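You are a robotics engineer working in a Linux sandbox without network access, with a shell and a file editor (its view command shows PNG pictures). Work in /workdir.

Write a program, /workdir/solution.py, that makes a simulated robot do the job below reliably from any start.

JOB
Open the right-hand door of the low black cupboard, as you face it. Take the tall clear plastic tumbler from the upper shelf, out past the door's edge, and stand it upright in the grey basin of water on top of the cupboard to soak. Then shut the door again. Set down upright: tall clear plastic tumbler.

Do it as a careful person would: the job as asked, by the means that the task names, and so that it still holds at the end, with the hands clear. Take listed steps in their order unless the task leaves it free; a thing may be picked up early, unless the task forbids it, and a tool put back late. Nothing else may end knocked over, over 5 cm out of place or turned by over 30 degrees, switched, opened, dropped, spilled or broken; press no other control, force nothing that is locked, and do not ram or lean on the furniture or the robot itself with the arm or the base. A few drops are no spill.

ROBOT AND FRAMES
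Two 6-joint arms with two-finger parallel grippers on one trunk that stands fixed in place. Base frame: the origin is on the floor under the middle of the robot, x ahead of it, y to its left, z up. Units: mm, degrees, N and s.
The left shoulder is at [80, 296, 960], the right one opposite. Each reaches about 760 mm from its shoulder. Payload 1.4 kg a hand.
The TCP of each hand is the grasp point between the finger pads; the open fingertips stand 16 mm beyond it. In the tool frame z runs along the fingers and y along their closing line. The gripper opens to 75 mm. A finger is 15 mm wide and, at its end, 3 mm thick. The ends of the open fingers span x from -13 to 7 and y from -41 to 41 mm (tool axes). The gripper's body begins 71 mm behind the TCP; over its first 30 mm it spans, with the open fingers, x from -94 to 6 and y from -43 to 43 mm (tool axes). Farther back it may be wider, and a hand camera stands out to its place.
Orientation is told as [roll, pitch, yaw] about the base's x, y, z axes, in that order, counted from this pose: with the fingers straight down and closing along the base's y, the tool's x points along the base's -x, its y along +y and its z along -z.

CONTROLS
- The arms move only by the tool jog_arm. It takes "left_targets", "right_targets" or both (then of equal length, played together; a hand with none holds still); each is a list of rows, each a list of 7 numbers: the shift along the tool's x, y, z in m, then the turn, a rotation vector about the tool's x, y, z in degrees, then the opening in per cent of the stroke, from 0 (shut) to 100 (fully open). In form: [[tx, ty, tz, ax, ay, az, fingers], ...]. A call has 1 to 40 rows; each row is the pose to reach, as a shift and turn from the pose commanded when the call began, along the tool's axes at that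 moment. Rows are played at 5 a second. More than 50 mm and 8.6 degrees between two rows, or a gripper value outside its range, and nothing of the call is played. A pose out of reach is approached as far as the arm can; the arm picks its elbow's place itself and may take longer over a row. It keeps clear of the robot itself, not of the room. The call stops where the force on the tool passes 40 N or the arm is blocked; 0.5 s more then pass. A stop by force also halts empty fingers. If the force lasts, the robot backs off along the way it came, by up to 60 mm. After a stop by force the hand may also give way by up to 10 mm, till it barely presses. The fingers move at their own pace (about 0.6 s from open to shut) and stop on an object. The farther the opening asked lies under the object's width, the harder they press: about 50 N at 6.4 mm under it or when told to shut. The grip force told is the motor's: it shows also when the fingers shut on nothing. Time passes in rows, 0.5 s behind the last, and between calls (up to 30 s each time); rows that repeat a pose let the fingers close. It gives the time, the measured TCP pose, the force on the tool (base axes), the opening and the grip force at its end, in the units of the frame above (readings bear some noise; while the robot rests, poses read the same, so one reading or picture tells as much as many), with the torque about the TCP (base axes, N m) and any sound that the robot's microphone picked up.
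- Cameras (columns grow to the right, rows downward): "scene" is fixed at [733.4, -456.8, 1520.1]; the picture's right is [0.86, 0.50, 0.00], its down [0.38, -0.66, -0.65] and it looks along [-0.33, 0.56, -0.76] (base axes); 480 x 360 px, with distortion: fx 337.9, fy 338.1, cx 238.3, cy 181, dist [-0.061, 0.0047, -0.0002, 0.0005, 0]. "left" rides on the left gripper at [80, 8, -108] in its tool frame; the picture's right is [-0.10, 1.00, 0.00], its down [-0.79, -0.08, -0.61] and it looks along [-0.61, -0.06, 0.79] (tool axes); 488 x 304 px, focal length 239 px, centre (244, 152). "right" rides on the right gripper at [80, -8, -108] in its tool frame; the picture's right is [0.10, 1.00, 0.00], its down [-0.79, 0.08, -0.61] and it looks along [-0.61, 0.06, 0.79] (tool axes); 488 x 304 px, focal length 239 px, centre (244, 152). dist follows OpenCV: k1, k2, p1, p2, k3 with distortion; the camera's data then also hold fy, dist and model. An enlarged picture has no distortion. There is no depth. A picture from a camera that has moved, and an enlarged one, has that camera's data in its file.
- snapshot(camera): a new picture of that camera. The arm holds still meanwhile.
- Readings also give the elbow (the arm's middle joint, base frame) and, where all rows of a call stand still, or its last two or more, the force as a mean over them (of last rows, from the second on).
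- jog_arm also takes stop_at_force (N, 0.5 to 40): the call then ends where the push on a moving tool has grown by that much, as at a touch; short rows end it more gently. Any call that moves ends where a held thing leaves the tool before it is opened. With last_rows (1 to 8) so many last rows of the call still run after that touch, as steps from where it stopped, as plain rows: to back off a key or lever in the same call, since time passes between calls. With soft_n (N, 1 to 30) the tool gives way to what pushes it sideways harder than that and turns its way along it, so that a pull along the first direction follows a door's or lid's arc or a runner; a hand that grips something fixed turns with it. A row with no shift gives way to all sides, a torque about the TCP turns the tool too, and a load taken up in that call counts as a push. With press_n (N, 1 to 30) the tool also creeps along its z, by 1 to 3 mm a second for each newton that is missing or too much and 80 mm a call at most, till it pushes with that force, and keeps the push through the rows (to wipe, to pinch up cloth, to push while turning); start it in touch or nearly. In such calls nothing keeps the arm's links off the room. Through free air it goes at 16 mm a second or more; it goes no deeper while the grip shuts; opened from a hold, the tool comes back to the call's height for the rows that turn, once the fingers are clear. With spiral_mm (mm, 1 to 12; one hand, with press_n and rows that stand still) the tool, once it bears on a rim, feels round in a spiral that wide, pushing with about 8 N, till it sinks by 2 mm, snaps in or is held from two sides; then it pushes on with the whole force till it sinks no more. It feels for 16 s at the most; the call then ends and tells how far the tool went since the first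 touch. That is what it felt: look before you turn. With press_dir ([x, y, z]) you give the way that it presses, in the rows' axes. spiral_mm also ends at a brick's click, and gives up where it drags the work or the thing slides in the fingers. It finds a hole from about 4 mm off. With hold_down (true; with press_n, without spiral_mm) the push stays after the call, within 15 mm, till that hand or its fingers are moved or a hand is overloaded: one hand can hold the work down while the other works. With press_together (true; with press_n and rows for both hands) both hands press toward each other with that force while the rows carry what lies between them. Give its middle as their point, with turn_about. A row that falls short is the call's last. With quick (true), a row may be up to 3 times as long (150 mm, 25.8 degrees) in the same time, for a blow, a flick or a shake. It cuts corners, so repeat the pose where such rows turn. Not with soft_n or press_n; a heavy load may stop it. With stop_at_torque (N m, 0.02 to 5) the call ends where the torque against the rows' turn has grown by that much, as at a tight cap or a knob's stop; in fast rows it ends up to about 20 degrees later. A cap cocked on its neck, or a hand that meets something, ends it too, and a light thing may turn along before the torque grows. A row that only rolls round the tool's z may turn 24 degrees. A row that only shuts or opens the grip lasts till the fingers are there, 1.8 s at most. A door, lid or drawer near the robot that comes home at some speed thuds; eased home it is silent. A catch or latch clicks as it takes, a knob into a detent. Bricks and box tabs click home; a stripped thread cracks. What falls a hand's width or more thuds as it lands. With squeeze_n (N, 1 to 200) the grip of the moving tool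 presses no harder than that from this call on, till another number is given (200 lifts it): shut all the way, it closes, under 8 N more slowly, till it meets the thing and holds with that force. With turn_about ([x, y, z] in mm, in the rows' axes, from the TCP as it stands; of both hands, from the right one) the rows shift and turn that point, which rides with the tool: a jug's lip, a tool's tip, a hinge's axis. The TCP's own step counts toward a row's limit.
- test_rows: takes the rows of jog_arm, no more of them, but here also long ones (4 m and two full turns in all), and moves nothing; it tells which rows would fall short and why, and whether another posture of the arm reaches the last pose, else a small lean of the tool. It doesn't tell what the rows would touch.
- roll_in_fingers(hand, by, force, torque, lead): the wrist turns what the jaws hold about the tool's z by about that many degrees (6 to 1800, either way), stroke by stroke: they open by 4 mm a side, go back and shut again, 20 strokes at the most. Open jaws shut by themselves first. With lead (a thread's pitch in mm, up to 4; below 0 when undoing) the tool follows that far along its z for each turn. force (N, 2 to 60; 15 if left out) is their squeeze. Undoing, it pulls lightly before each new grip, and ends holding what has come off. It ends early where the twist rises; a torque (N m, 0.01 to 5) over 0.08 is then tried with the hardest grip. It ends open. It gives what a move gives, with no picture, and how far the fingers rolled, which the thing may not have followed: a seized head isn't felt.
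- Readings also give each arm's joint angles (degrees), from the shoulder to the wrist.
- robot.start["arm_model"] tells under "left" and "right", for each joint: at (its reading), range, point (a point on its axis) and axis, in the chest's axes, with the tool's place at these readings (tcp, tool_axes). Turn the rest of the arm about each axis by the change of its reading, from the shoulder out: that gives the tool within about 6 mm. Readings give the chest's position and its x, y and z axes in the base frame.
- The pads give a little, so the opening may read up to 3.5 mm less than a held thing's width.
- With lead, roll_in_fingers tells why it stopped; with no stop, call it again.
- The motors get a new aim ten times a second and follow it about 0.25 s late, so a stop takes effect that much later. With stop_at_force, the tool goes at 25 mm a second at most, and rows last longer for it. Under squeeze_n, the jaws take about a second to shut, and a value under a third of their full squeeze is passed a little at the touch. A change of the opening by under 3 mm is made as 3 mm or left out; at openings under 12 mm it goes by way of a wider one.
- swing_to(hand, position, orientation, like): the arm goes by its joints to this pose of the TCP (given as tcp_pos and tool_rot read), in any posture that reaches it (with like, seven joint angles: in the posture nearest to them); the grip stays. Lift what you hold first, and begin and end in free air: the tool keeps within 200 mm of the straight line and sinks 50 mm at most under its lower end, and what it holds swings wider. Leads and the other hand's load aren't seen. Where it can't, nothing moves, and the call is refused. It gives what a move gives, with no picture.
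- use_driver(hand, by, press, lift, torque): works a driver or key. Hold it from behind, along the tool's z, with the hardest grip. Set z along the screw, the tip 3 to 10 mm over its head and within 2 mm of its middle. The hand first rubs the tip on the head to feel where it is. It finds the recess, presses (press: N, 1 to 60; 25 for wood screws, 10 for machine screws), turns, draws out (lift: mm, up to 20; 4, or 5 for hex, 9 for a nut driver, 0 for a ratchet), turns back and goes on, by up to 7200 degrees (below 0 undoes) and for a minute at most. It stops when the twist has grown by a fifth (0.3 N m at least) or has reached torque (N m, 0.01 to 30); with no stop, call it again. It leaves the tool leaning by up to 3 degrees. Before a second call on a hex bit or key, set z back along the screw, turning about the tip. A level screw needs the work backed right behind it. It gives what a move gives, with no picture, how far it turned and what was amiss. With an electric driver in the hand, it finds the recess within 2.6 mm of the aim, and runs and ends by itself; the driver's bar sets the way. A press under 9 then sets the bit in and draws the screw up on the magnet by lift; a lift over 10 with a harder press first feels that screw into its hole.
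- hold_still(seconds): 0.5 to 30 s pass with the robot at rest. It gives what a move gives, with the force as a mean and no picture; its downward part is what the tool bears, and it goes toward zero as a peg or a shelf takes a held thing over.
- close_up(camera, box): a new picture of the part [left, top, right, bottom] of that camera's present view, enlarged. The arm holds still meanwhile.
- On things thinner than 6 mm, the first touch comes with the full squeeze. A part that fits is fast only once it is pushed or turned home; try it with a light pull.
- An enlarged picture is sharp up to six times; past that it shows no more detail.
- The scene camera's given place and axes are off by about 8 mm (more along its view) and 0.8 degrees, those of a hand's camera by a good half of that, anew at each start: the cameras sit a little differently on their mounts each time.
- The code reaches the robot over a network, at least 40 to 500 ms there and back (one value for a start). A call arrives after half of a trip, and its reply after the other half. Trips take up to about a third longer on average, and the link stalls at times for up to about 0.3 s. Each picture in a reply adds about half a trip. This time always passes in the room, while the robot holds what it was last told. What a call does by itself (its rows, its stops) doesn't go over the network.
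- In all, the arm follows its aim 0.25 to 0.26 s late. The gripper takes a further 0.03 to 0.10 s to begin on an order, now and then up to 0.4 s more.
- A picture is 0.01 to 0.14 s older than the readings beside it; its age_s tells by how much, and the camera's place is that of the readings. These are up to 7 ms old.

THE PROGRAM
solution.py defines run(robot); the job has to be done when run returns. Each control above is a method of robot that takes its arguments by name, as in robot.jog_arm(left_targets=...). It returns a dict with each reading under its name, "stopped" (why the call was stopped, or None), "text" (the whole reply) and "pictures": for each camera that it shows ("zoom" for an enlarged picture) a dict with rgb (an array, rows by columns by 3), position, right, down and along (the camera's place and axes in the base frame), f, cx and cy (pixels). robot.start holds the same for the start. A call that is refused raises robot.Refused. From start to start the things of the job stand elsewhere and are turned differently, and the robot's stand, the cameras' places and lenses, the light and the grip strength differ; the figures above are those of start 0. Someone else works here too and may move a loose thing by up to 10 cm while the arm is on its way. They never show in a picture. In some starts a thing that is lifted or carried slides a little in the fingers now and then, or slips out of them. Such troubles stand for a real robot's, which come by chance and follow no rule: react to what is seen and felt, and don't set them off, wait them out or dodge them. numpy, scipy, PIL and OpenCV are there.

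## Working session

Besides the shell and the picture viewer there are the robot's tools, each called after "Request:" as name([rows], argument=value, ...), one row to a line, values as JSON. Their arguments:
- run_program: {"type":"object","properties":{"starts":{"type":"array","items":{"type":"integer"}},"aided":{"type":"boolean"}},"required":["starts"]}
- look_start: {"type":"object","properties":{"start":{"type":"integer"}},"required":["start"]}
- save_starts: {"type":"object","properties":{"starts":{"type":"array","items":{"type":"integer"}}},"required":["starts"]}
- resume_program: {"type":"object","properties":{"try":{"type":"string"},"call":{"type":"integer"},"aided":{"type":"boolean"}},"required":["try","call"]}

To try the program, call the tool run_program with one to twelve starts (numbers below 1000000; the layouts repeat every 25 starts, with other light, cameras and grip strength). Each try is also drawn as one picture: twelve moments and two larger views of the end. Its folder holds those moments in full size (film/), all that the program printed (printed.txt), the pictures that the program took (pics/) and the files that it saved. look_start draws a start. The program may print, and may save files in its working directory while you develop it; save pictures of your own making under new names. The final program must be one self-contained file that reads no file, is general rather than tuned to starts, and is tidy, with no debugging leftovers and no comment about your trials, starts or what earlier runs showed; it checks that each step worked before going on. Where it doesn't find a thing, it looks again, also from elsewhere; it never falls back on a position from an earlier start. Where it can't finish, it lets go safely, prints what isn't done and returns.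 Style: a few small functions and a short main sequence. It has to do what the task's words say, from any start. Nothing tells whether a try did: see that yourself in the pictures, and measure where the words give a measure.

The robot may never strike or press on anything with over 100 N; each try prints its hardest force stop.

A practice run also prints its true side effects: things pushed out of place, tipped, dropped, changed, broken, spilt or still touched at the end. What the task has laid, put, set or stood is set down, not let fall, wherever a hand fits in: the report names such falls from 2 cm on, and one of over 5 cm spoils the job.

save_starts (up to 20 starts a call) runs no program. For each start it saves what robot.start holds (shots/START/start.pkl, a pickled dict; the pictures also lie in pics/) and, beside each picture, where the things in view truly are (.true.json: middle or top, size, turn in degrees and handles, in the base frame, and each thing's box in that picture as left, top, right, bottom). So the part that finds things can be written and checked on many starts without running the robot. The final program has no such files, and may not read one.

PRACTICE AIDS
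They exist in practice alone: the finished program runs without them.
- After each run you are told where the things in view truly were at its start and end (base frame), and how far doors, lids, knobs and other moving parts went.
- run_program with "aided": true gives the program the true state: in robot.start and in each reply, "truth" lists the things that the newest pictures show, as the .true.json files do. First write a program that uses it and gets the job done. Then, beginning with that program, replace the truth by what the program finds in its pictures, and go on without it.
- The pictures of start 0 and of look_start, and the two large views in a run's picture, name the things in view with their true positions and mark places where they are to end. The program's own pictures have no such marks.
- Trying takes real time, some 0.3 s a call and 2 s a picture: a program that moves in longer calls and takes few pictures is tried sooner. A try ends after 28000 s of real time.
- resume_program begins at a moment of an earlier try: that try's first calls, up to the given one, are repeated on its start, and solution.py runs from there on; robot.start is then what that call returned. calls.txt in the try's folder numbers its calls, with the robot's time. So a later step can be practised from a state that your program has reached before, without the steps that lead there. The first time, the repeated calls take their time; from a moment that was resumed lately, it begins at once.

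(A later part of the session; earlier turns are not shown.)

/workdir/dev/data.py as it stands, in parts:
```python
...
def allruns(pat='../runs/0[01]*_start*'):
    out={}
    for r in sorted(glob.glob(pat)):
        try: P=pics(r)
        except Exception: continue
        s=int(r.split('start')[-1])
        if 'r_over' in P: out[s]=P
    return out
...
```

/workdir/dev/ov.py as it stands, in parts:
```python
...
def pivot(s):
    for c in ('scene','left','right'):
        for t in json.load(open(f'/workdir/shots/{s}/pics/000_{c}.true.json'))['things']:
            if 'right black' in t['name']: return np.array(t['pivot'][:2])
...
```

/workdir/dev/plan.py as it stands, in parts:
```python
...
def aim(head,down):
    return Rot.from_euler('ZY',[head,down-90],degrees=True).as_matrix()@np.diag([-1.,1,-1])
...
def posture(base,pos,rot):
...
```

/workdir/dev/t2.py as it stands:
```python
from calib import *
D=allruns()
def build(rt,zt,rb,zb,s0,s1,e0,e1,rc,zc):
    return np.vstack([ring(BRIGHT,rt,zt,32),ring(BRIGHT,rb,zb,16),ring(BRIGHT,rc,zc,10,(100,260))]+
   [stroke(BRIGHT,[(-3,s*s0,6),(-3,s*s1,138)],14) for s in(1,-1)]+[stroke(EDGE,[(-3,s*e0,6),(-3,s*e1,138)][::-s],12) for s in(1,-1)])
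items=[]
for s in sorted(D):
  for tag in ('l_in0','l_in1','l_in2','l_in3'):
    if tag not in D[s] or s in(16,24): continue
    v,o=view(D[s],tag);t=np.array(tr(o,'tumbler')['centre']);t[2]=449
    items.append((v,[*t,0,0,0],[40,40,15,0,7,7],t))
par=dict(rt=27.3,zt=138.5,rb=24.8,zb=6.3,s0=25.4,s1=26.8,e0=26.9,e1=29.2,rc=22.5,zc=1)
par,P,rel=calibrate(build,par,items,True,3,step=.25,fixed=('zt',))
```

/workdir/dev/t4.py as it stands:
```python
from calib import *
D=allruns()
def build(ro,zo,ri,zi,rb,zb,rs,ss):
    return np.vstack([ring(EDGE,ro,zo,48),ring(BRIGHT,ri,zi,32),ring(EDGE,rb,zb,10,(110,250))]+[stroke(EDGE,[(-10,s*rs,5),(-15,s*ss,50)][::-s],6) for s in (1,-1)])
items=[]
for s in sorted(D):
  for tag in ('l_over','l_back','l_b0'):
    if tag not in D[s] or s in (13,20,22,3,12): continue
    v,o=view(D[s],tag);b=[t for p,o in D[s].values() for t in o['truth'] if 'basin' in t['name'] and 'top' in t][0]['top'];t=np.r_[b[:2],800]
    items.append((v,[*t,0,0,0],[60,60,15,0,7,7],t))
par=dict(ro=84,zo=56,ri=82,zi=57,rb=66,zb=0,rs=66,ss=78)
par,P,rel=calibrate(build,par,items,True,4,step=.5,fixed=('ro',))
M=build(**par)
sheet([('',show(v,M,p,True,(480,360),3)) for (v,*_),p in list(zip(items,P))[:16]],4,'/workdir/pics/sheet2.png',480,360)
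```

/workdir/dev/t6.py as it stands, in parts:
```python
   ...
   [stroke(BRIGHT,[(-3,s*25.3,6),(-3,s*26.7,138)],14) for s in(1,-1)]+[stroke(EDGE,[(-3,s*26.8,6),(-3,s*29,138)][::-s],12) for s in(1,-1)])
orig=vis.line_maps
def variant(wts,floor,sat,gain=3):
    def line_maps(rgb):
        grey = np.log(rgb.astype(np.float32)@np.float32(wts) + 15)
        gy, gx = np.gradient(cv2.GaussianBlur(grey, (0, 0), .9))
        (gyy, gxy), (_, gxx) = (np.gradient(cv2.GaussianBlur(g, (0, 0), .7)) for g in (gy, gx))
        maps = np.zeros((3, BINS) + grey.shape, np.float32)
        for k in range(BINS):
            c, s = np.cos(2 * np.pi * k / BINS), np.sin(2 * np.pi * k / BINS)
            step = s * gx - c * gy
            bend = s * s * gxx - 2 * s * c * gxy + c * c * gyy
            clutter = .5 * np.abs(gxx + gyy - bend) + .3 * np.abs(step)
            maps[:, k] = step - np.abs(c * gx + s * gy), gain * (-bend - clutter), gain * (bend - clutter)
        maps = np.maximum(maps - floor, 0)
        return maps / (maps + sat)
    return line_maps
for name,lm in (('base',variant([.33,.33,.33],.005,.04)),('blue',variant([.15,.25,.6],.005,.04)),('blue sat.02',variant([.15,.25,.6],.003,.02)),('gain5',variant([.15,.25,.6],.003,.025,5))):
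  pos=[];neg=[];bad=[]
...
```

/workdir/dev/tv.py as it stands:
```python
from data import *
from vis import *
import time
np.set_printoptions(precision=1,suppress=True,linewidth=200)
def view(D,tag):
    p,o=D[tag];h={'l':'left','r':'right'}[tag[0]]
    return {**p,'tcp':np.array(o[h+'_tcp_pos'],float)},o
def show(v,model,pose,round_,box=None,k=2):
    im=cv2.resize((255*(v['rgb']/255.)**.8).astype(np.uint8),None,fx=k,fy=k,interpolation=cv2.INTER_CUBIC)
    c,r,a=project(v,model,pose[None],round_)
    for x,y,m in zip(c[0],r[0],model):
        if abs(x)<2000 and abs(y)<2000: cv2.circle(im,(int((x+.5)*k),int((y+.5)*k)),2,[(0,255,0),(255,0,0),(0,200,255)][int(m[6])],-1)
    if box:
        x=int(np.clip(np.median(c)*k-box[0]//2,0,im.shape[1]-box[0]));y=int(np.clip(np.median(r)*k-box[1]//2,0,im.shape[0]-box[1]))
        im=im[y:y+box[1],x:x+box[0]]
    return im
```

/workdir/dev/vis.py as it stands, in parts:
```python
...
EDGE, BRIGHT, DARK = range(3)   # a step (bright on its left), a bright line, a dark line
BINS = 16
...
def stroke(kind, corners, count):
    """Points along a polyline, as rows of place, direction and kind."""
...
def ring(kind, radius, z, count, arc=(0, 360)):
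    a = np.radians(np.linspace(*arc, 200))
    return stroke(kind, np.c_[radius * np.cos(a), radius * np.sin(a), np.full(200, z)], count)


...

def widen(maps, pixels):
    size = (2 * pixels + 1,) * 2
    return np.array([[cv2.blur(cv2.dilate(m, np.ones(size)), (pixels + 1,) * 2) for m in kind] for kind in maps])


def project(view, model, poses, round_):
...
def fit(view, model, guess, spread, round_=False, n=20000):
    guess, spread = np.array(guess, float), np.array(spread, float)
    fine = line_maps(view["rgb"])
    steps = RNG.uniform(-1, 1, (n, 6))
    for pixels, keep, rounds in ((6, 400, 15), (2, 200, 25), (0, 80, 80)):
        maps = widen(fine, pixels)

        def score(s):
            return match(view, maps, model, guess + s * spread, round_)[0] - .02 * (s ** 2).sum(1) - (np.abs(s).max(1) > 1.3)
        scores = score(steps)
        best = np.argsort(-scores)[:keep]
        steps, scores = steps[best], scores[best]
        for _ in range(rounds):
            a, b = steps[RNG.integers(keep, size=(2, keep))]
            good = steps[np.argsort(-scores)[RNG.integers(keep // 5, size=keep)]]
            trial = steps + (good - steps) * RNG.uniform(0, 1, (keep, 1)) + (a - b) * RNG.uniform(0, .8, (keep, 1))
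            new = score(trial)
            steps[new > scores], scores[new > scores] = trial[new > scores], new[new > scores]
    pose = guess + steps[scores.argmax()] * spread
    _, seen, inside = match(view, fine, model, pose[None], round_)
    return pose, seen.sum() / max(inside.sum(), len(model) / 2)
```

View /workdir/pics/sheet.png

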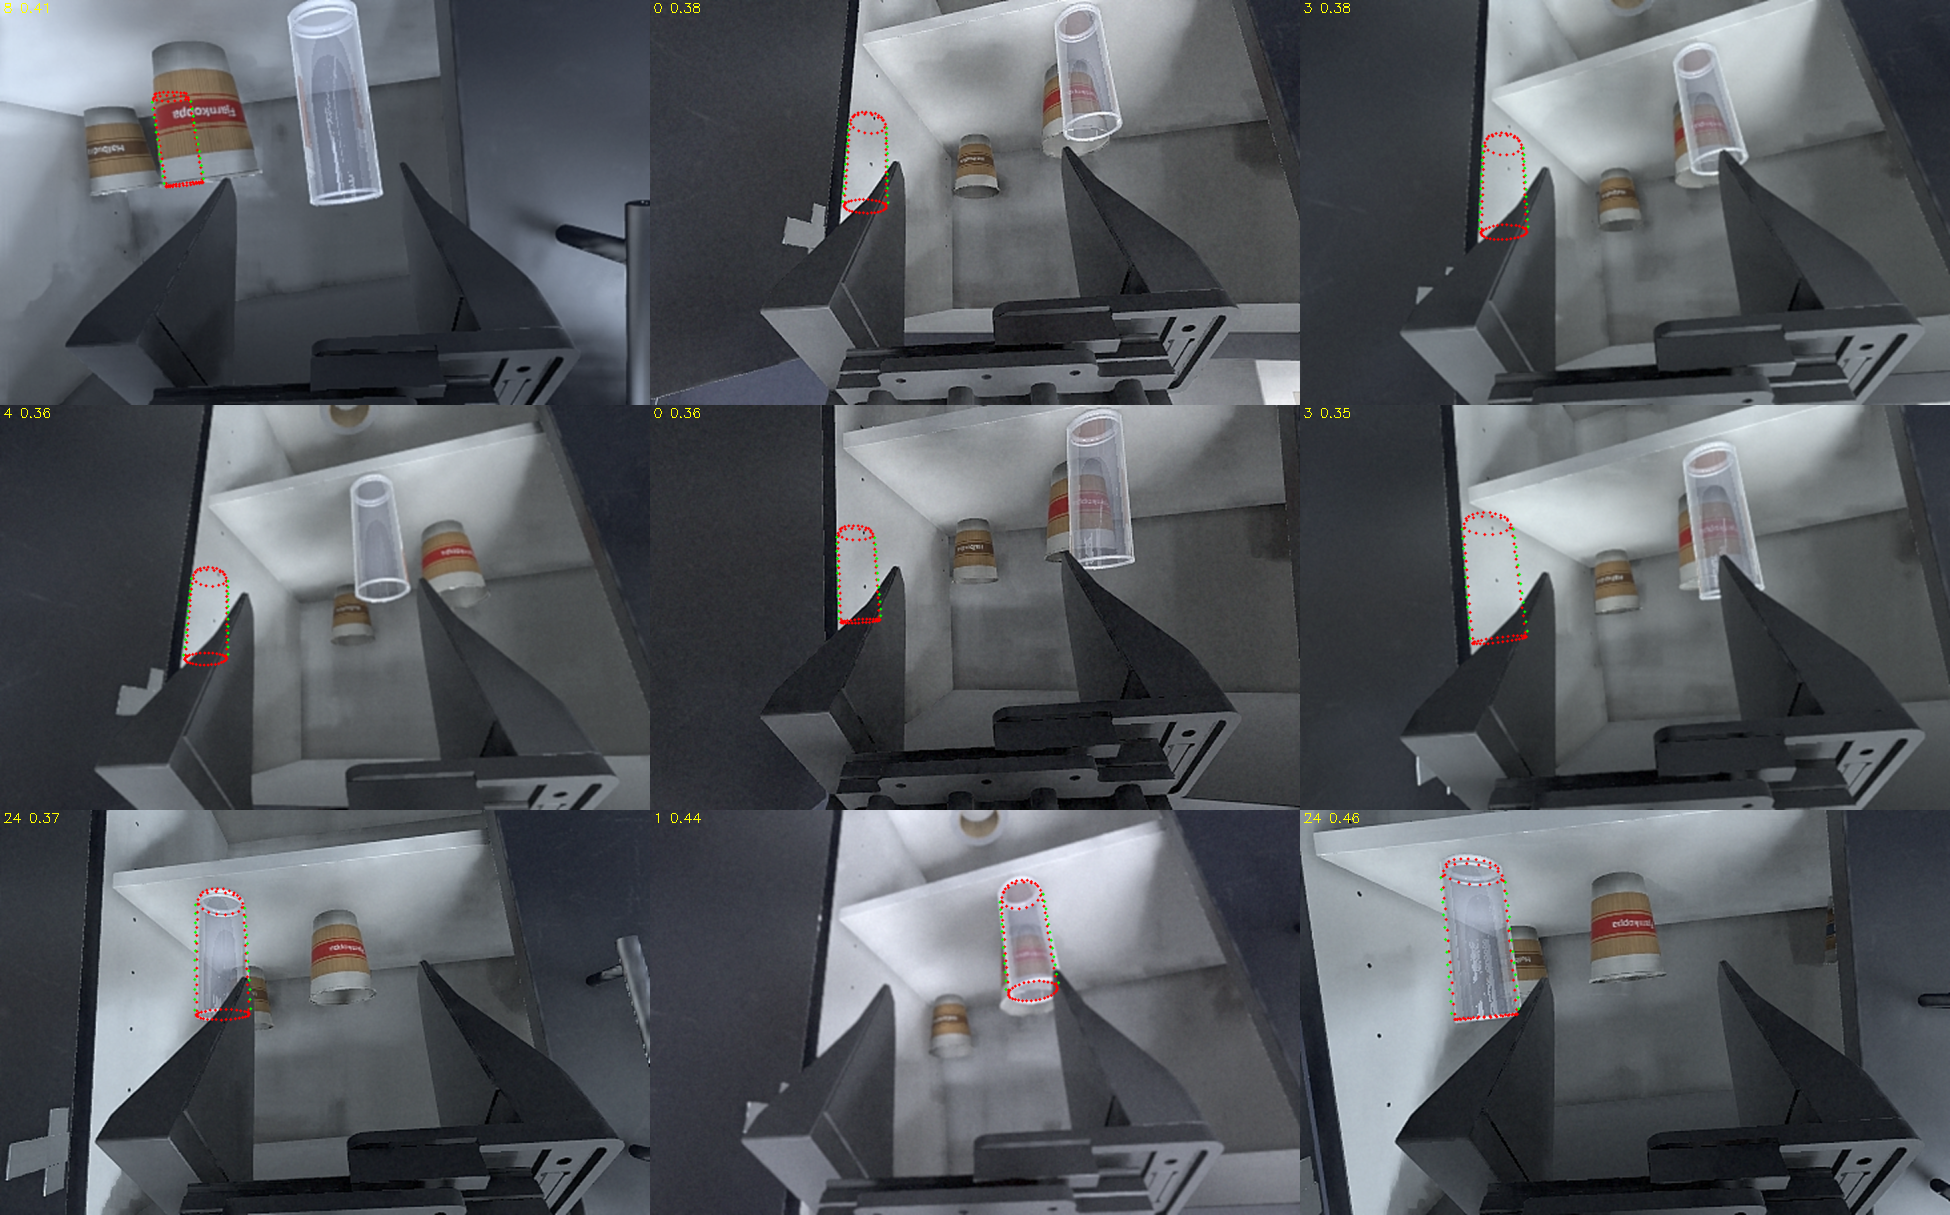

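```bash
cd /workdir/dev; python - <<'E'
s=open('vis.py').read()
s=s.replace('''    guess, spread = np.array(guess, float), np.array(spread, float)
''','''    guess, spread = np.array(guess, float), np.diag(np.array(spread, float))
    spread[:3, :3] = spread[:3, :3] @ Rot.from_euler("z", guess[3], degrees=True).as_matrix().T
''').replace('s * spread','s @ spread').replace('steps[scores.argmax()] * spread','steps[scores.argmax()] @ spread').replace('> 1.3','> 1.1')
open('vis.py','w').write(s)
E
cat > t8.py <<'E'
from calib import *
import vis
D=allruns()
TUM=np.vstack([ring(BRIGHT,27.2,138,32),ring(BRIGHT,24.7,6.3,16),ring(BRIGHT,22.4,1,10,(100,260))]+
   [stroke(BRIGHT,[(-3,s*25.3,6),(-3,s*26.7,138)],14) for s in(1,-1)]+[stroke(EDGE,[(-3,s*26.8,6),(-3,s*29,138)][::-s],12) for s in(1,-1)])
def variant(d,floor,sat,gain,sig=.8):
    def line_maps(rgb):
        grey = cv2.GaussianBlur(np.log(rgb.astype(np.float32)@np.float32([.15,.25,.6]) + 15),(0,0),sig)
        def at(img,dx,dy): return cv2.warpAffine(img,np.float32([[1,0,-dx],[0,1,-dy]]),grey.shape[::-1],borderMode=cv2.BORDER_REPLICATE)
        maps = np.zeros((3, BINS) + grey.shape, np.float32)
        for k in range(BINS):
            c, s = np.cos(2 * np.pi * k / BINS), np.sin(2 * np.pi * k / BINS)
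            l,r=at(grey,d*s,-d*c),at(grey,-d*s,d*c)
            resp=(at(grey,s,-c)-at(grey,-s,c))/2, gain*(grey-np.maximum(l,r)),gain*(np.minimum(l,r)-grey)
            maps[:,k]=[np.minimum(at(m,2*c,2*s),at(m,-2*c,-2*s)) for m in resp]
        maps = np.maximum(maps - floor, 0)
        return maps / (maps + sat)
    return line_maps
exec(open('t6.py').read().split('orig=vis.line_maps')[1].split('for name,lm')[0].replace('def variant','def variant0'))
for name,lm in (('old',variant0([.15,.25,.6],.003,.02)),('d2.5',variant(2.5,.0,.02,.5)),('d3.5',variant(3.5,.0,.02,.5)),('d3 g1',variant(3,.003,.02,1)),('d3 s1.1',variant(3,.0,.015,.7,1.1))):
  pos=[];neg=[];bad=[];err=[];t0=time.time()
  for s in sorted(D):
    for tag in ('l_in0','l_in1'):
        v,o=view(D[s],tag);t=np.array(tr(o,'tumbler')['centre']);t[2]=449
        g=np.r_[pivot(s),449]+220*U-130*N;G=[*g,45,0,0],[110,170,15,0,7,7]
        m0=lm(v['rgb']);vis.line_maps=lambda rgb:m0
        p,q=fit(v,TUM,*G,True)
        if np.linalg.norm(p[:3]-t)>45: bad.append((s,tag))
        else: err.append(p[:3]-t)
        c,r,_=project(v,TUM,p[None],True);m=np.zeros(v['rgb'].shape[:2],np.uint8);cv2.fillConvexPoly(m,cv2.convexHull(np.c_[c[0],r[0]].astype(np.int32)),1);m=cv2.dilate(m,np.ones((11,11)))
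        vis.line_maps=lambda rgb:m0*(1-m)
        pos.append(q);neg.append(fit(v,TUM,*G,True)[1])
  print(name,'pos',np.sort(pos)[:6]*100,np.median(pos).round(2),'neg',np.sort(neg)[-4:]*100,np.median(neg).round(2),bad,np.mean(err,0),np.std(err,0),int(time.time()-t0))
E
python t8.py
```

```text
old pos [34.7 36.8 38.6 39.1 52.1 54. ] 0.68 neg [32.2 32.4 33.3 34.2] 0.21 [] [ 2.9  2.3 -0.4] [8.  8.3 3.5] 21
d2.5 pos [20.3 20.8 25.1 30.7 31.8 32.3] 0.49 neg [15.4 15.4 16.4 17.9] 0.12 [] [ 4.2  3.9 -0. ] [7.8 8.6 3.6] 22
d3.5 pos [23.  29.6 33.7 37.6 39.2 39.9] 0.54 neg [18.1 18.3 18.5 21.4] 0.13 [] [ 4.   4.  -0.7] [7.4 8.4 3.5] 22
d3 g1 pos [22.  25.8 35.5 38.7 40.4 41.5] 0.59 neg [18.8 19.7 20.2 23.3] 0.13 [] [ 3.8  3.4 -0.2] [8.  8.8 3.4] 23
d3 s1.1 pos [23.3 28.7 29.1 33.5 38.9 42.1] 0.54 neg [17.9 18.  21.  22.9] 0.14 [(16, 'l_in1')] [ 5.   4.6 -0.4] [8.6 9.  3.8] 23
```

```bash
cd /workdir/dev; python - <<'E'
s=open('vis.py').read()
a=s.index('def line_maps');b=s.index('def widen')
s=s[:a]+'''def line_maps(rgb):
    """How strongly each kind of line shows in each direction at each pixel, from 0 to 1."""
    grey = cv2.GaussianBlur(np.log(rgb @ np.float32([.15, .25, .6]) + 15), (0, 0), .8)

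    def at(image, offset):
        return cv2.warpAffine(image, np.c_[np.eye(2), -offset], grey.shape[::-1], borderMode=cv2.BORDER_REPLICATE)

    maps = np.zeros((3, BINS) + grey.shape, np.float32)
    for k in range(BINS):
        along = unit(360 * k / BINS)[:2]
        across = np.array([along[1], -along[0]])
        sides = at(grey, 3.5 * across), at(grey, -3.5 * across)
        kinds = at(grey, across) - at(grey, -across), grey - np.maximum(*sides), np.minimum(*sides) - grey
        maps[:, k] = [np.minimum(at(m, 2 * along), at(m, -2 * along)).clip(0) for m in kinds]
    return maps / (maps + .04)


def unit(heading):
    return np.array([np.cos(np.radians(heading)), np.sin(np.radians(heading)), 0])


'''+s[b:]
open('vis.py','w').write(s)
E
sed -i 's/^par=dict(rt.*/par=dict(rt=27,zt=137.5,rb=24.5,zb=6.3,s0=25,s1=26.5,e0=26.6,e1=28.8,rc=22.3,zc=1)/' t2.py
sed -i 's/^par=dict(ro.*/par=dict(ro=84,zo=56,ri=80.5,zi=54.5,rb=63,zb=0.5,rs=68.5,ss=81)/' t4.py
sed -i 's/^par=dict(o0.*/par=dict(o0=40,o1=43.5,o2=51.5,i0=-6,i1=-22,i2=-40,zt=16)/' t5.py
(python t2.py; python t4.py) | grep -v "^\[\|^ *[0-9][0-9] [0-9]" > o1.txt & (python t3.py | head -14; python t5.py | head -12) | grep -v "^\[\|^ *[0-9][0-9] [0-9]" > o2.txt; wait; cat o1.txt o2.txt
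```

```text
{'rt': 27.0, 'zt': 137.5, 'rb': 24.5, 'zb': 6.3, 's0': 25.0, 's1': 26.5, 'e0': 26.6, 'e1': 28.8, 'rc': 22.3, 'zc': 1.0} q 0.538 min 0.19 
  fwd,left,z,%range,roll,pitch,yaw mean [ 0.6 -0.3 -0.8  0.2  0.1 -0.7  0. ] sd [7.1 5.7 3.7 2.  2.8 1.5 0. ]
{'rt': 27.0, 'zt': 137.5, 'rb': 24.5, 'zb': 4.8, 's0': 25.0, 's1': 26.5, 'e0': 26.6, 'e1': 28.8, 'rc': 21.1, 'zc': 0.8} q 0.556 min 0.31 
  fwd,left,z,%range,roll,pitch,yaw mean [ 0.8 -0.2 -1.1  0.3  0.2 -0.6  0. ] sd [7.1 5.9 3.9 1.9 2.7 1.5 0. ]
{'rt': 27.0, 'zt': 137.5, 'rb': 24.5, 'zb': 3.3, 's0': 25.0, 's1': 26.5, 'e0': 26.6, 'e1': 28.8, 'rc': 21.1, 'zc': 0.8} q 0.550 min 0.29 
  fwd,left,z,%range,roll,pitch,yaw mean [ 1.9 -0.5 -1.5  0.7 -0.  -0.4  0. ] sd [8.1 6.  3.6 2.5 2.9 1.6 0. ]
{'ro': 84.0, 'zo': 56.0, 'ri': 80.5, 'zi': 54.5, 'rb': 63.0, 'zb': 0.5, 'rs': 68.5, 'ss': 81.0} q 0.721 min 0.50 
  fwd,left,z,%range,roll,pitch,yaw mean [ 3.9 -2.5 -0.8  0.6  0.2 -0.3  0. ] sd [5.  8.7 2.6 0.6 1.6 2.5 0. ]
{'ro': 84.0, 'zo': 56.0, 'ri': 79.0, 'zi': 54.0, 'rb': 62.5, 'zb': 0.5, 'rs': 68.5, 'ss': 82.5} q 0.728 min 0.55 
  fwd,left,z,%range,roll,pitch,yaw mean [ 0.5 -1.9 -0.5  0.1  0.4 -0.1  0. ] sd [5.6 7.2 2.1 0.7 1.2 2.5 0. ]
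{'ro': 84.0, 'zo': 56.0, 'ri': 79.0, 'zi': 54.0, 'rb': 62.5, 'zb': 0.5, 'rs': 65.5, 'ss': 82.5} q 0.737 min 0.56 
  fwd,left,z,%range,roll,pitch,yaw mean [ 0.1 -0.8  0.1 -0.   0.6 -0.1  0. ] sd [5.7 6.7 2.3 0.7 1.2 2.5 0. ]
{'ro': 84.0, 'zo': 56.0, 'ri': 79.0, 'zi': 54.0, 'rb': 62.0, 'zb': 0.5, 'rs': 65.5, 'ss': 82.5} q 0.742 min 0.58 
  fwd,left,z,%range,roll,pitch,yaw mean [ 0.7 -0.8 -0.4  0.1  0.6 -0.1  0. ] sd [5.7 6.9 2.3 0.7 1.2 2.5 0. ]
{'w': 5.0, 'z0': 589.0, 'z1': 757.0, 'y2': 94.0, 'gx': 38.0, 'gy': 46.0, 'p0': 606.0, 'p1': 733.0, 'top': 796.0} q 0.637 min 0.43 
  fwd,left,z,%range,roll,pitch,yaw mean [ 1.4  4.3  2.6 -0.3  0.1  1.3 -0.1] sd [6.5 8.8 5.4 0.7 2.2 2.8 1.8]
{'w': 5.0, 'z0': 589.0, 'z1': 757.0, 'y2': 94.0, 'gx': 38.0, 'gy': 46.0, 'p0': 606.0, 'p1': 733.0, 'top': 796.0} q 0.634 min 0.38 
  fwd,left,z,%range,roll,pitch,yaw mean [ 0.8  4.4  2.1 -0.2  0.1  1.3 -0.2] sd [6.3 8.8 5.5 0.7 2.1 2.7 1.7]
{'w': 5.0, 'z0': 589.0, 'z1': 757.0, 'y2': 94.0, 'gx': 38.0, 'gy': 46.0, 'p0': 606.0, 'p1': 733.0, 'top': 796.0} q 0.629 min 0.42 
  fwd,left,z,%range,roll,pitch,yaw mean [ 0.8  4.5  2.7 -0.3  0.2  1.3 -0.1] sd [6.8 8.9 5.5 0.8 2.2 2.8 1.8]
r_over [-1.6  0.4  1.3 -0.2  0.4  0.9 -0. ] [ 5.8 10.2  4.   0.4  2.   2.3  1.7]
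r_pre0 [ 1.5  5.   2.4 -0.2  0.2  1.6 -0.2] [7.5 6.6 5.2 0.7 2.  2.8 2. ]
r_pre1 [ 2.6  7.9  4.5 -0.5  0.   1.5 -0.1] [6.3 7.9 6.5 1.  2.5 3.3 1.7]
0 [ 6.4  4.   4.6 -0.8] 0.58 neg 0.15
1 [-5.4  0.5  0.5  2. ] 0.70 neg 0.29
2 [21.   9.2  8.  -6.9] 0.62 neg 0.24
{'o0': 40.0, 'o1': 43.5, 'o2': 51.5, 'i0': -6.0, 'i1': -22.0, 'i2': -40.0, 'zt': 16.0} q 0.824 min 0.56 
  fwd,left,z,%range,roll,pitch,yaw mean [-0.9 -0.6 -0.4 -0.7  0.  -0.  -0. ] sd [3.  3.4 2.8 2.3 0.1 0.1 0.3]
{'o0': 40.0, 'o1': 43.5, 'o2': 51.5, 'i0': -6.0, 'i1': -22.0, 'i2': -38.0, 'zt': 16.0} q 0.827 min 0.63 
  fwd,left,z,%range,roll,pitch,yaw mean [-0.8 -0.6 -0.3 -0.5  0.   0.  -0. ] sd [3.  3.5 2.8 2.2 0.1 0.1 0.2]
{'o0': 40.0, 'o1': 43.5, 'o2': 51.5, 'i0': -6.0, 'i1': -22.0, 'i2': -38.0, 'zt': 16.0} q 0.824 min 0.65 
  fwd,left,z,%range,roll,pitch,yaw mean [-0.8 -0.6 -0.3 -0.6 -0.  -0.  -0. ] sd [2.9 3.4 2.6 2.2 0.2 0.2 0.2]
{'o0': 40.0, 'o1': 43.5, 'o2': 51.5, 'i0': -6.0, 'i1': -22.0, 'i2': -38.0, 'zt': 16.0} q 0.830 min 0.61 
  fwd,left,z,%range,roll,pitch,yaw mean [-0.9 -0.6 -0.5 -0.7  0.   0.  -0. ] sd [2.9 3.4 2.8 2.2 0.1 0.1 0.2]
```

```bash
cd /workdir/dev; cat > plan2.py <<'E'
from plan import *
import itertools,sys
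BASE=np.array([60,300,960.])
def unit(h): return np.array([np.cos(np.radians(h)),np.sin(np.radians(h)),0])
def RZ(h): return Rot.from_euler('z',h,degrees=True).as_matrix()
# cupboard axes: x inwards, y to the left, from the hinge
WALLS=np.array([[[0,399,80],[18,800,800]],[[-45,438,585],[0,452,757]],[[18,0,780],[420,800,800]],[[0,0,0],[420,18,800]],[[-400,-18,80],[0,10,800]],[[25,0,431],[420,800,449]]],float)
NAMES='ldoor lh top side door shelf'.split()
def body(pos,rot,width):
    room,elbow,fore,wrist,q=posture(BASE,pos,rot)
    pts=[np.linspace(elbow,fore,8),[wrist,fore],pos+np.array([[88,8,-120],[-44,0,-120]])@rot.T]
    rad=[30]*8+[38,42,18,45]
    f=np.vstack([np.linspace([0,s*(width/2+3),16],[x,s*(width/2+24),-62],14) for s in(1,-1) for x in (7,-90)])
    return room,np.vstack(pts+[pos+f@rot.T]),np.r_[rad,np.zeros(len(f))]
def gap(P,r,hinge,yaw,boxes=WALLS):
    C=(P-hinge)@RZ(yaw)
    d=np.maximum(boxes[:,:1]-C,C-boxes[:,1:]);d=np.linalg.norm(d.clip(0),axis=2)+d.max(2).clip(None,0)-r
    return d.min(),np.unravel_index(d.argmin(),d.shape)
def choose(hinge,yaw,t,pitches=(10,15,20,25),w=64,back=110):
    best=[]
    for h,p in itertools.product(range(int(yaw)-60,int(yaw)+61,3),pitches):
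        R=aim(h,p);sc=[]
        for b in (0,back):
            room,P,r=body(t-b*unit(h),R,w);g,i=gap(P,r,hinge,yaw);sc+=[(room*1.5,'room'),(g,NAMES[i[0]]+str(i[1]))]
        best.append((min(min(sc)[0],25)-.03*abs(h-yaw)-.1*abs(p-20),h,p,min(sc)))
    return max(best)
if __name__=='__main__':
  for piv in [(598,77),(633,41),(633,112),(669,6),(669,77),(704,41),(704,-29),(775,-29)]:
    hinge=np.r_[piv,0.]
    for n in (62,110):
        o=''
        for u in (120,180,250,300,330,350,365):
            t=hinge+RZ(45)@[n,u,562];s,h,p,m=choose(hinge,45,t)
            o+='%-22s'%('%d/%d %d %s'%(h,p,m[0],m[1] if m[0]<25 else ''))
        print(piv,n,o)
E
python plan2.py
```

```text
(598, 77) 62 45/20 27              45/20 28              45/20 28              54/20 27              54/25 23 ldoor25      60/25 10 ldoor23      69/25 2 ldoor20       
(598, 77) 110 45/20 31              45/20 32              45/20 26              54/20 27              60/20 27              69/25 24 top5         63/20 17 ldoor25      
(633, 41) 62 42/20 27              45/20 27              45/20 28              45/20 28              54/25 23 ldoor25      60/25 10 ldoor23      66/25 0 ldoor20       
(633, 41) 110 33/20 25              45/20 31              45/20 32              45/20 26              51/20 28              66/25 24 ldoor25      63/20 17 ldoor25      
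(633, 112) 62 45/20 31              45/20 32              45/20 26              54/20 27              66/20 26              72/20 11 ldoor38      69/25 2 ldoor20       
(633, 112) 110 45/20 25              45/20 34              45/20 30              54/20 29              60/20 31              69/20 26              78/20 22 ldoor25      
(669, 6) 62 12/20 25              45/20 25              45/20 27              45/20 28              54/25 23 ldoor25      60/25 10 ldoor23      66/25 0 ldoor20       
(669, 6) 110 9/25 24 room          39/20 25              45/20 31              45/20 33              51/20 26              63/25 23 ldoor25      63/20 17 ldoor25      
(669, 77) 62 33/20 25              45/20 31              45/20 33              45/20 26              63/20 24 ldoor39      60/25 10 ldoor23      69/25 2 ldoor20       
(669, 77) 110 24/25 25              45/20 27              45/20 35              45/20 30              48/20 25              69/20 26              75/20 19 ldoor25      
(704, 41) 62 6/25 25               39/20 25              45/20 31              45/20 33              63/20 24 ldoor39      60/25 10 ldoor23      69/25 2 ldoor20       
(704, 41) 110 -9/20 14 room         30/25 25              45/20 31              45/20 36              48/20 28              69/20 26              63/20 17 ldoor25      
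(704, -29) 62 -15/25 19 room        21/20 25              45/20 27              45/20 27              54/25 23 ldoor25      60/25 10 ldoor23      66/25 0 room          
(704, -29) 110 -12/20 5 room         15/25 26              45/20 28              45/20 31              54/20 27              60/20 21 ldoor25      63/20 17 ldoor25      
(775, -29) 62 -15/20 -22 room       -12/20 10 room        18/20 25              45/20 27              54/25 23 ldoor25      60/25 10 ldoor23      63/20 -1 ldoor21      
(775, -29) 110 -12/20 -38 room       -6/20 -6 room         21/20 15 lh5          42/25 22 room         51/20 21 lh5          57/20 20 lh5          60/15 16 ldoor11      
```

```bash
cd /workdir/dev; python - <<'E'
from plan2 import *
np.set_printoptions(precision=0,suppress=True,linewidth=200)
for piv,u in [((633,41),359),((669,77),365)]:
    hinge=np.r_[piv,0.];t=hinge+RZ(45)@[62,u,562]
    for p in (5,10,15,20,25,30):
        for h in (63,69,75,81,87,93):
            R=aim(h,p);o=''
            for b in (6,45,110):
                room,P,r=body(t-b*unit(h),R,62);g,i=gap(P,r,hinge,45);o+='| %3d %3d %-8s %-28s'%(room,g,NAMES[i[0]]+str(i[1]),posture(BASE,t-b*unit(h),R)[4])
            if p in (10,20,30): print(piv,p,h,o)
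E
```

```text
(633, 41) 10 63 |  10   3 ldoor38  [ 93. 105. -52.  78.  55.]  |   8  16 ldoor31  [90. 98. -7. 80. 92.]       | -23  52 ldoor12  [ 99.  74.  57.  74. 141.]  
(633, 41) 10 69 |   8   8 ldoor34  [ 91.  95. -10.  80.  86.]  |  -3  21 ldoor12  [ 95.  79.  36.  78. 122.]  | -32  60 ldoor12  [106.  57.  76.  70. 150.]  
(633, 41) 10 75 |   0  12 ldoor33  [ 96.  77.  35.  79. 117.]  | -21  25 ldoor12  [103.  61.  65.  75. 140.]  | -38  68 ldoor12  [115.  35.  94.  66. 156.]  
(633, 41) 10 81 | -19  15 ldoor32  [104.  57.  66.  75. 138.]  | -31  29 ldoor12  [112.  41.  86.  71. 150.]  | -42  76 ldoor12  [124.  14. 110.  62. 160.]  
(633, 41) 10 87 | -31  18 ldoor31  [114.  36.  88.  71. 149.]  | -38  34 ldoor12  [124.  14. 107.  66. 156.]  | -45  60 door9    [123.  14. 114.  59. 163.]  
(633, 41) 10 93 | -38  21 ldoor29  [124.  14. 107.  67. 156.]  | -42  38 ldoor12  [123.  14. 111.  62. 161.]  | -47  40 door9    [122.  14. 117.  55. 166.]  
(633, 41) 20 63 |  20  -1 ldoor39  [ 86. 109. -40.  68.  63.]  |  18  13 ldoor33  [ 85. 106. -17.  70.  83.]  |   1  53 ldoor12  [ 87.  93.  24.  68. 116.]  
(633, 41) 20 69 |  18   3 ldoor39  [ 85. 102. -16.  70.  80.]  |  17  20 ldoor32  [ 86.  95.   8.  70. 100.]  |  -9  61 ldoor12  [ 91.  81.  43.  65. 127.]  
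(633, 41) 20 75 |  18   8 ldoor36  [86. 92.  9. 70. 98.]       |   2  25 ldoor12  [ 89.  83.  31.  68. 115.]  | -17  68 ldoor12  [ 96.  67.  59.  62. 136.]  
(633, 41) 20 81 |   4  12 ldoor34  [ 90.  80.  31.  68. 113.]  |  -9  30 ldoor12  [ 94.  71.  50.  65. 127.]  | -24  76 ldoor12  [103.  51.  75.  59. 142.]  
(633, 41) 20 87 |  -7  15 ldoor33  [ 95.  68.  51.  66. 126.]  | -18  34 ldoor12  [100.  57.  66.  62. 136.]  | -29  82 door9    [116.  21.  95.  56. 147.]  
(633, 41) 20 93 | -17  18 ldoor31  [100.  55.  67.  63. 136.]  | -25  39 ldoor12  [108.  39.  82.  59. 143.]  | -33  61 door9    [119.  14. 103.  53. 152.]  
(633, 41) 30 63 |  30   6 ldoor19  [ 80. 112. -34.  57.  65.]  |  28   6 ldoor37  [ 80. 111. -21.  59.  78.]  |  16  54 ldoor12  [ 80. 104.   6.  59. 102.]  
(633, 41) 30 69 |  28   8 ldoor39  [ 80. 106. -18.  59.  77.]  |  27  14 ldoor37  [ 80. 103.  -3.  60.  90.]  |   6  62 ldoor12  [ 83.  94.  22.  58. 112.]  
(633, 41) 30 75 |  28   3 ldoor39  [81. 99. -1. 60. 89.]       |  16  21 ldoor36  [ 82.  95.  14.  59. 102.]  |  -2  70 ldoor12  [ 86.  83.  37.  56. 121.]  
(633, 41) 30 81 |  17   4 ldoor39  [ 83.  92.  15.  60. 101.]  |   5  28 ldoor35  [ 85.  85.  29.  58. 112.]  |  -9  77 ldoor12  [ 90.  72.  50.  54. 128.]  
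(633, 41) 30 87 |   6   5 top9     [ 85.  83.  30.  58. 111.]  |  -3  30 top9     [ 88.  75.  43.  56. 121.]  | -16  79 top9     [ 95.  58.  63.  51. 134.]  
(633, 41) 30 93 |  -2  -2 top9     [ 89.  74.  43.  56. 121.]  | -10  18 top9     [ 93.  65.  56.  53. 129.]  | -21  62 top9     [103.  41.  77.  48. 139.]  
(669, 77) 10 63 |  14  -2 ldoor37  [ 97. 100. -74.  72.  32.]  |  11  10 ldoor31  [ 94. 103. -57.  77.  48.]  |   8  49 ldoor12  [ 92.  90.  15.  80. 107.]  
(669, 77) 10 69 |  11   2 ldoor34  [ 94.  97. -52.  77.  48.]  |   8  15 ldoor12  [ 91.  94. -18.  80.  76.]  | -12  56 ldoor12  [ 99.  68.  52.  77. 131.]  
(669, 77) 10 75 |   8   6 ldoor33  [ 92.  88. -15.  80.  75.]  |   8  19 ldoor12  [ 96.  74.  30.  79. 110.]  | -26  63 ldoor12  [110.  44.  79.  73. 144.]  
(669, 77) 10 81 |   8  10 ldoor32  [ 97.  68.  33.  79. 109.]  | -14  23 ldoor12  [107.  48.  68.  76. 133.]  | -34  70 ldoor12  [123.  14. 104.  69. 153.]  
(669, 77) 10 87 | -14  13 ldoor31  [110.  39.  73.  77. 133.]  | -28  28 ldoor12  [123.  14.  99.  72. 146.]  | -39  71 door9    [122.  14. 110.  65. 158.]  
(669, 77) 10 93 | -28  15 ldoor30  [122.  14.  99.  72. 146.]  | -36  32 ldoor12  [122.  14. 107.  68. 154.]  | -43  50 door9    [121.  14. 114.  61. 162.]  
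(669, 77) 20 63 |  24  -4 ldoor39  [ 88. 106. -54.  63.  46.]  |  20   7 ldoor33  [ 86. 107. -41.  67.  60.]  |  18  49 ldoor12  [ 85. 101.  -5.  70.  91.]  
(669, 77) 20 69 |  20  -2 ldoor39  [ 87. 101. -36.  67.  60.]  |  18  14 ldoor32  [ 85.  99. -18.  69.  76.]  |  10  56 ldoor12  [ 88.  88.  20.  69. 107.]  
(669, 77) 20 75 |  18   2 ldoor36  [ 86.  93. -13.  69.  76.]  |  18  19 ldoor12  [87. 88.  8. 70. 93.]       |  -2  63 ldoor12  [ 93.  73.  43.  67. 120.]  
(669, 77) 20 81 |  18   6 ldoor34  [89. 82. 12. 70. 93.]       |   8  24 ldoor12  [ 92.  74.  33.  69. 110.]  | -12  71 ldoor12  [100.  55.  63.  64. 131.]  
(669, 77) 20 87 |   8  10 ldoor33  [ 93.  69.  36.  69. 110.]  |  -4  28 ldoor12  [ 98.  57.  55.  67. 123.]  | -20  78 ldoor12  [114.  24.  87.  61. 139.]  
(669, 77) 20 93 |  -5  13 ldoor32  [100.  52.  58.  67. 123.]  | -15  33 ldoor12  [109.  34.  77.  63. 133.]  | -26  73 door9    [118.  14.  99.  58. 145.]  
(669, 77) 30 63 |  34   0 ldoor20  [ 82. 108. -42.  54.  52.]  |  31   1 ldoor36  [ 81. 109. -34.  57.  62.]  |  28  50 ldoor12  [ 80. 107. -13.  60.  84.]  
(669, 77) 30 69 |  30   4 ldoor19  [ 81. 103. -28.  57.  63.]  |  28   8 ldoor36  [ 81. 103. -17.  59.  74.]  |  22  57 ldoor12  [81. 97.  6. 60. 96.]       
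(669, 77) 30 75 |  28   3 ldoor39  [ 82.  97. -12.  59.  74.]  |  28  15 ldoor35  [82. 94.  1. 60. 86.]       |  11  65 ldoor12  [ 84.  86.  24.  59. 106.]  
(669, 77) 30 81 |  28   0 ldoor39  [83. 89.  4. 60. 86.]       |  19  22 ldoor34  [84. 85. 18. 60. 98.]       |   2  72 ldoor12  [ 89.  73.  40.  57. 116.]  
(669, 77) 30 87 |  19   2 ldoor39  [86. 80. 21. 60. 98.]       |   8  29 ldoor33  [ 88.  74.  34.  59. 109.]  |  -6  76 top9     [ 95.  58.  56.  55. 124.]  
(669, 77) 30 93 |   8  -3 top9     [ 89.  70.  37.  59. 109.]  |   0  16 top9     [ 93.  61.  50.  57. 119.]  | -13  58 top9     [104.  37.  74.  53. 131.]  
```

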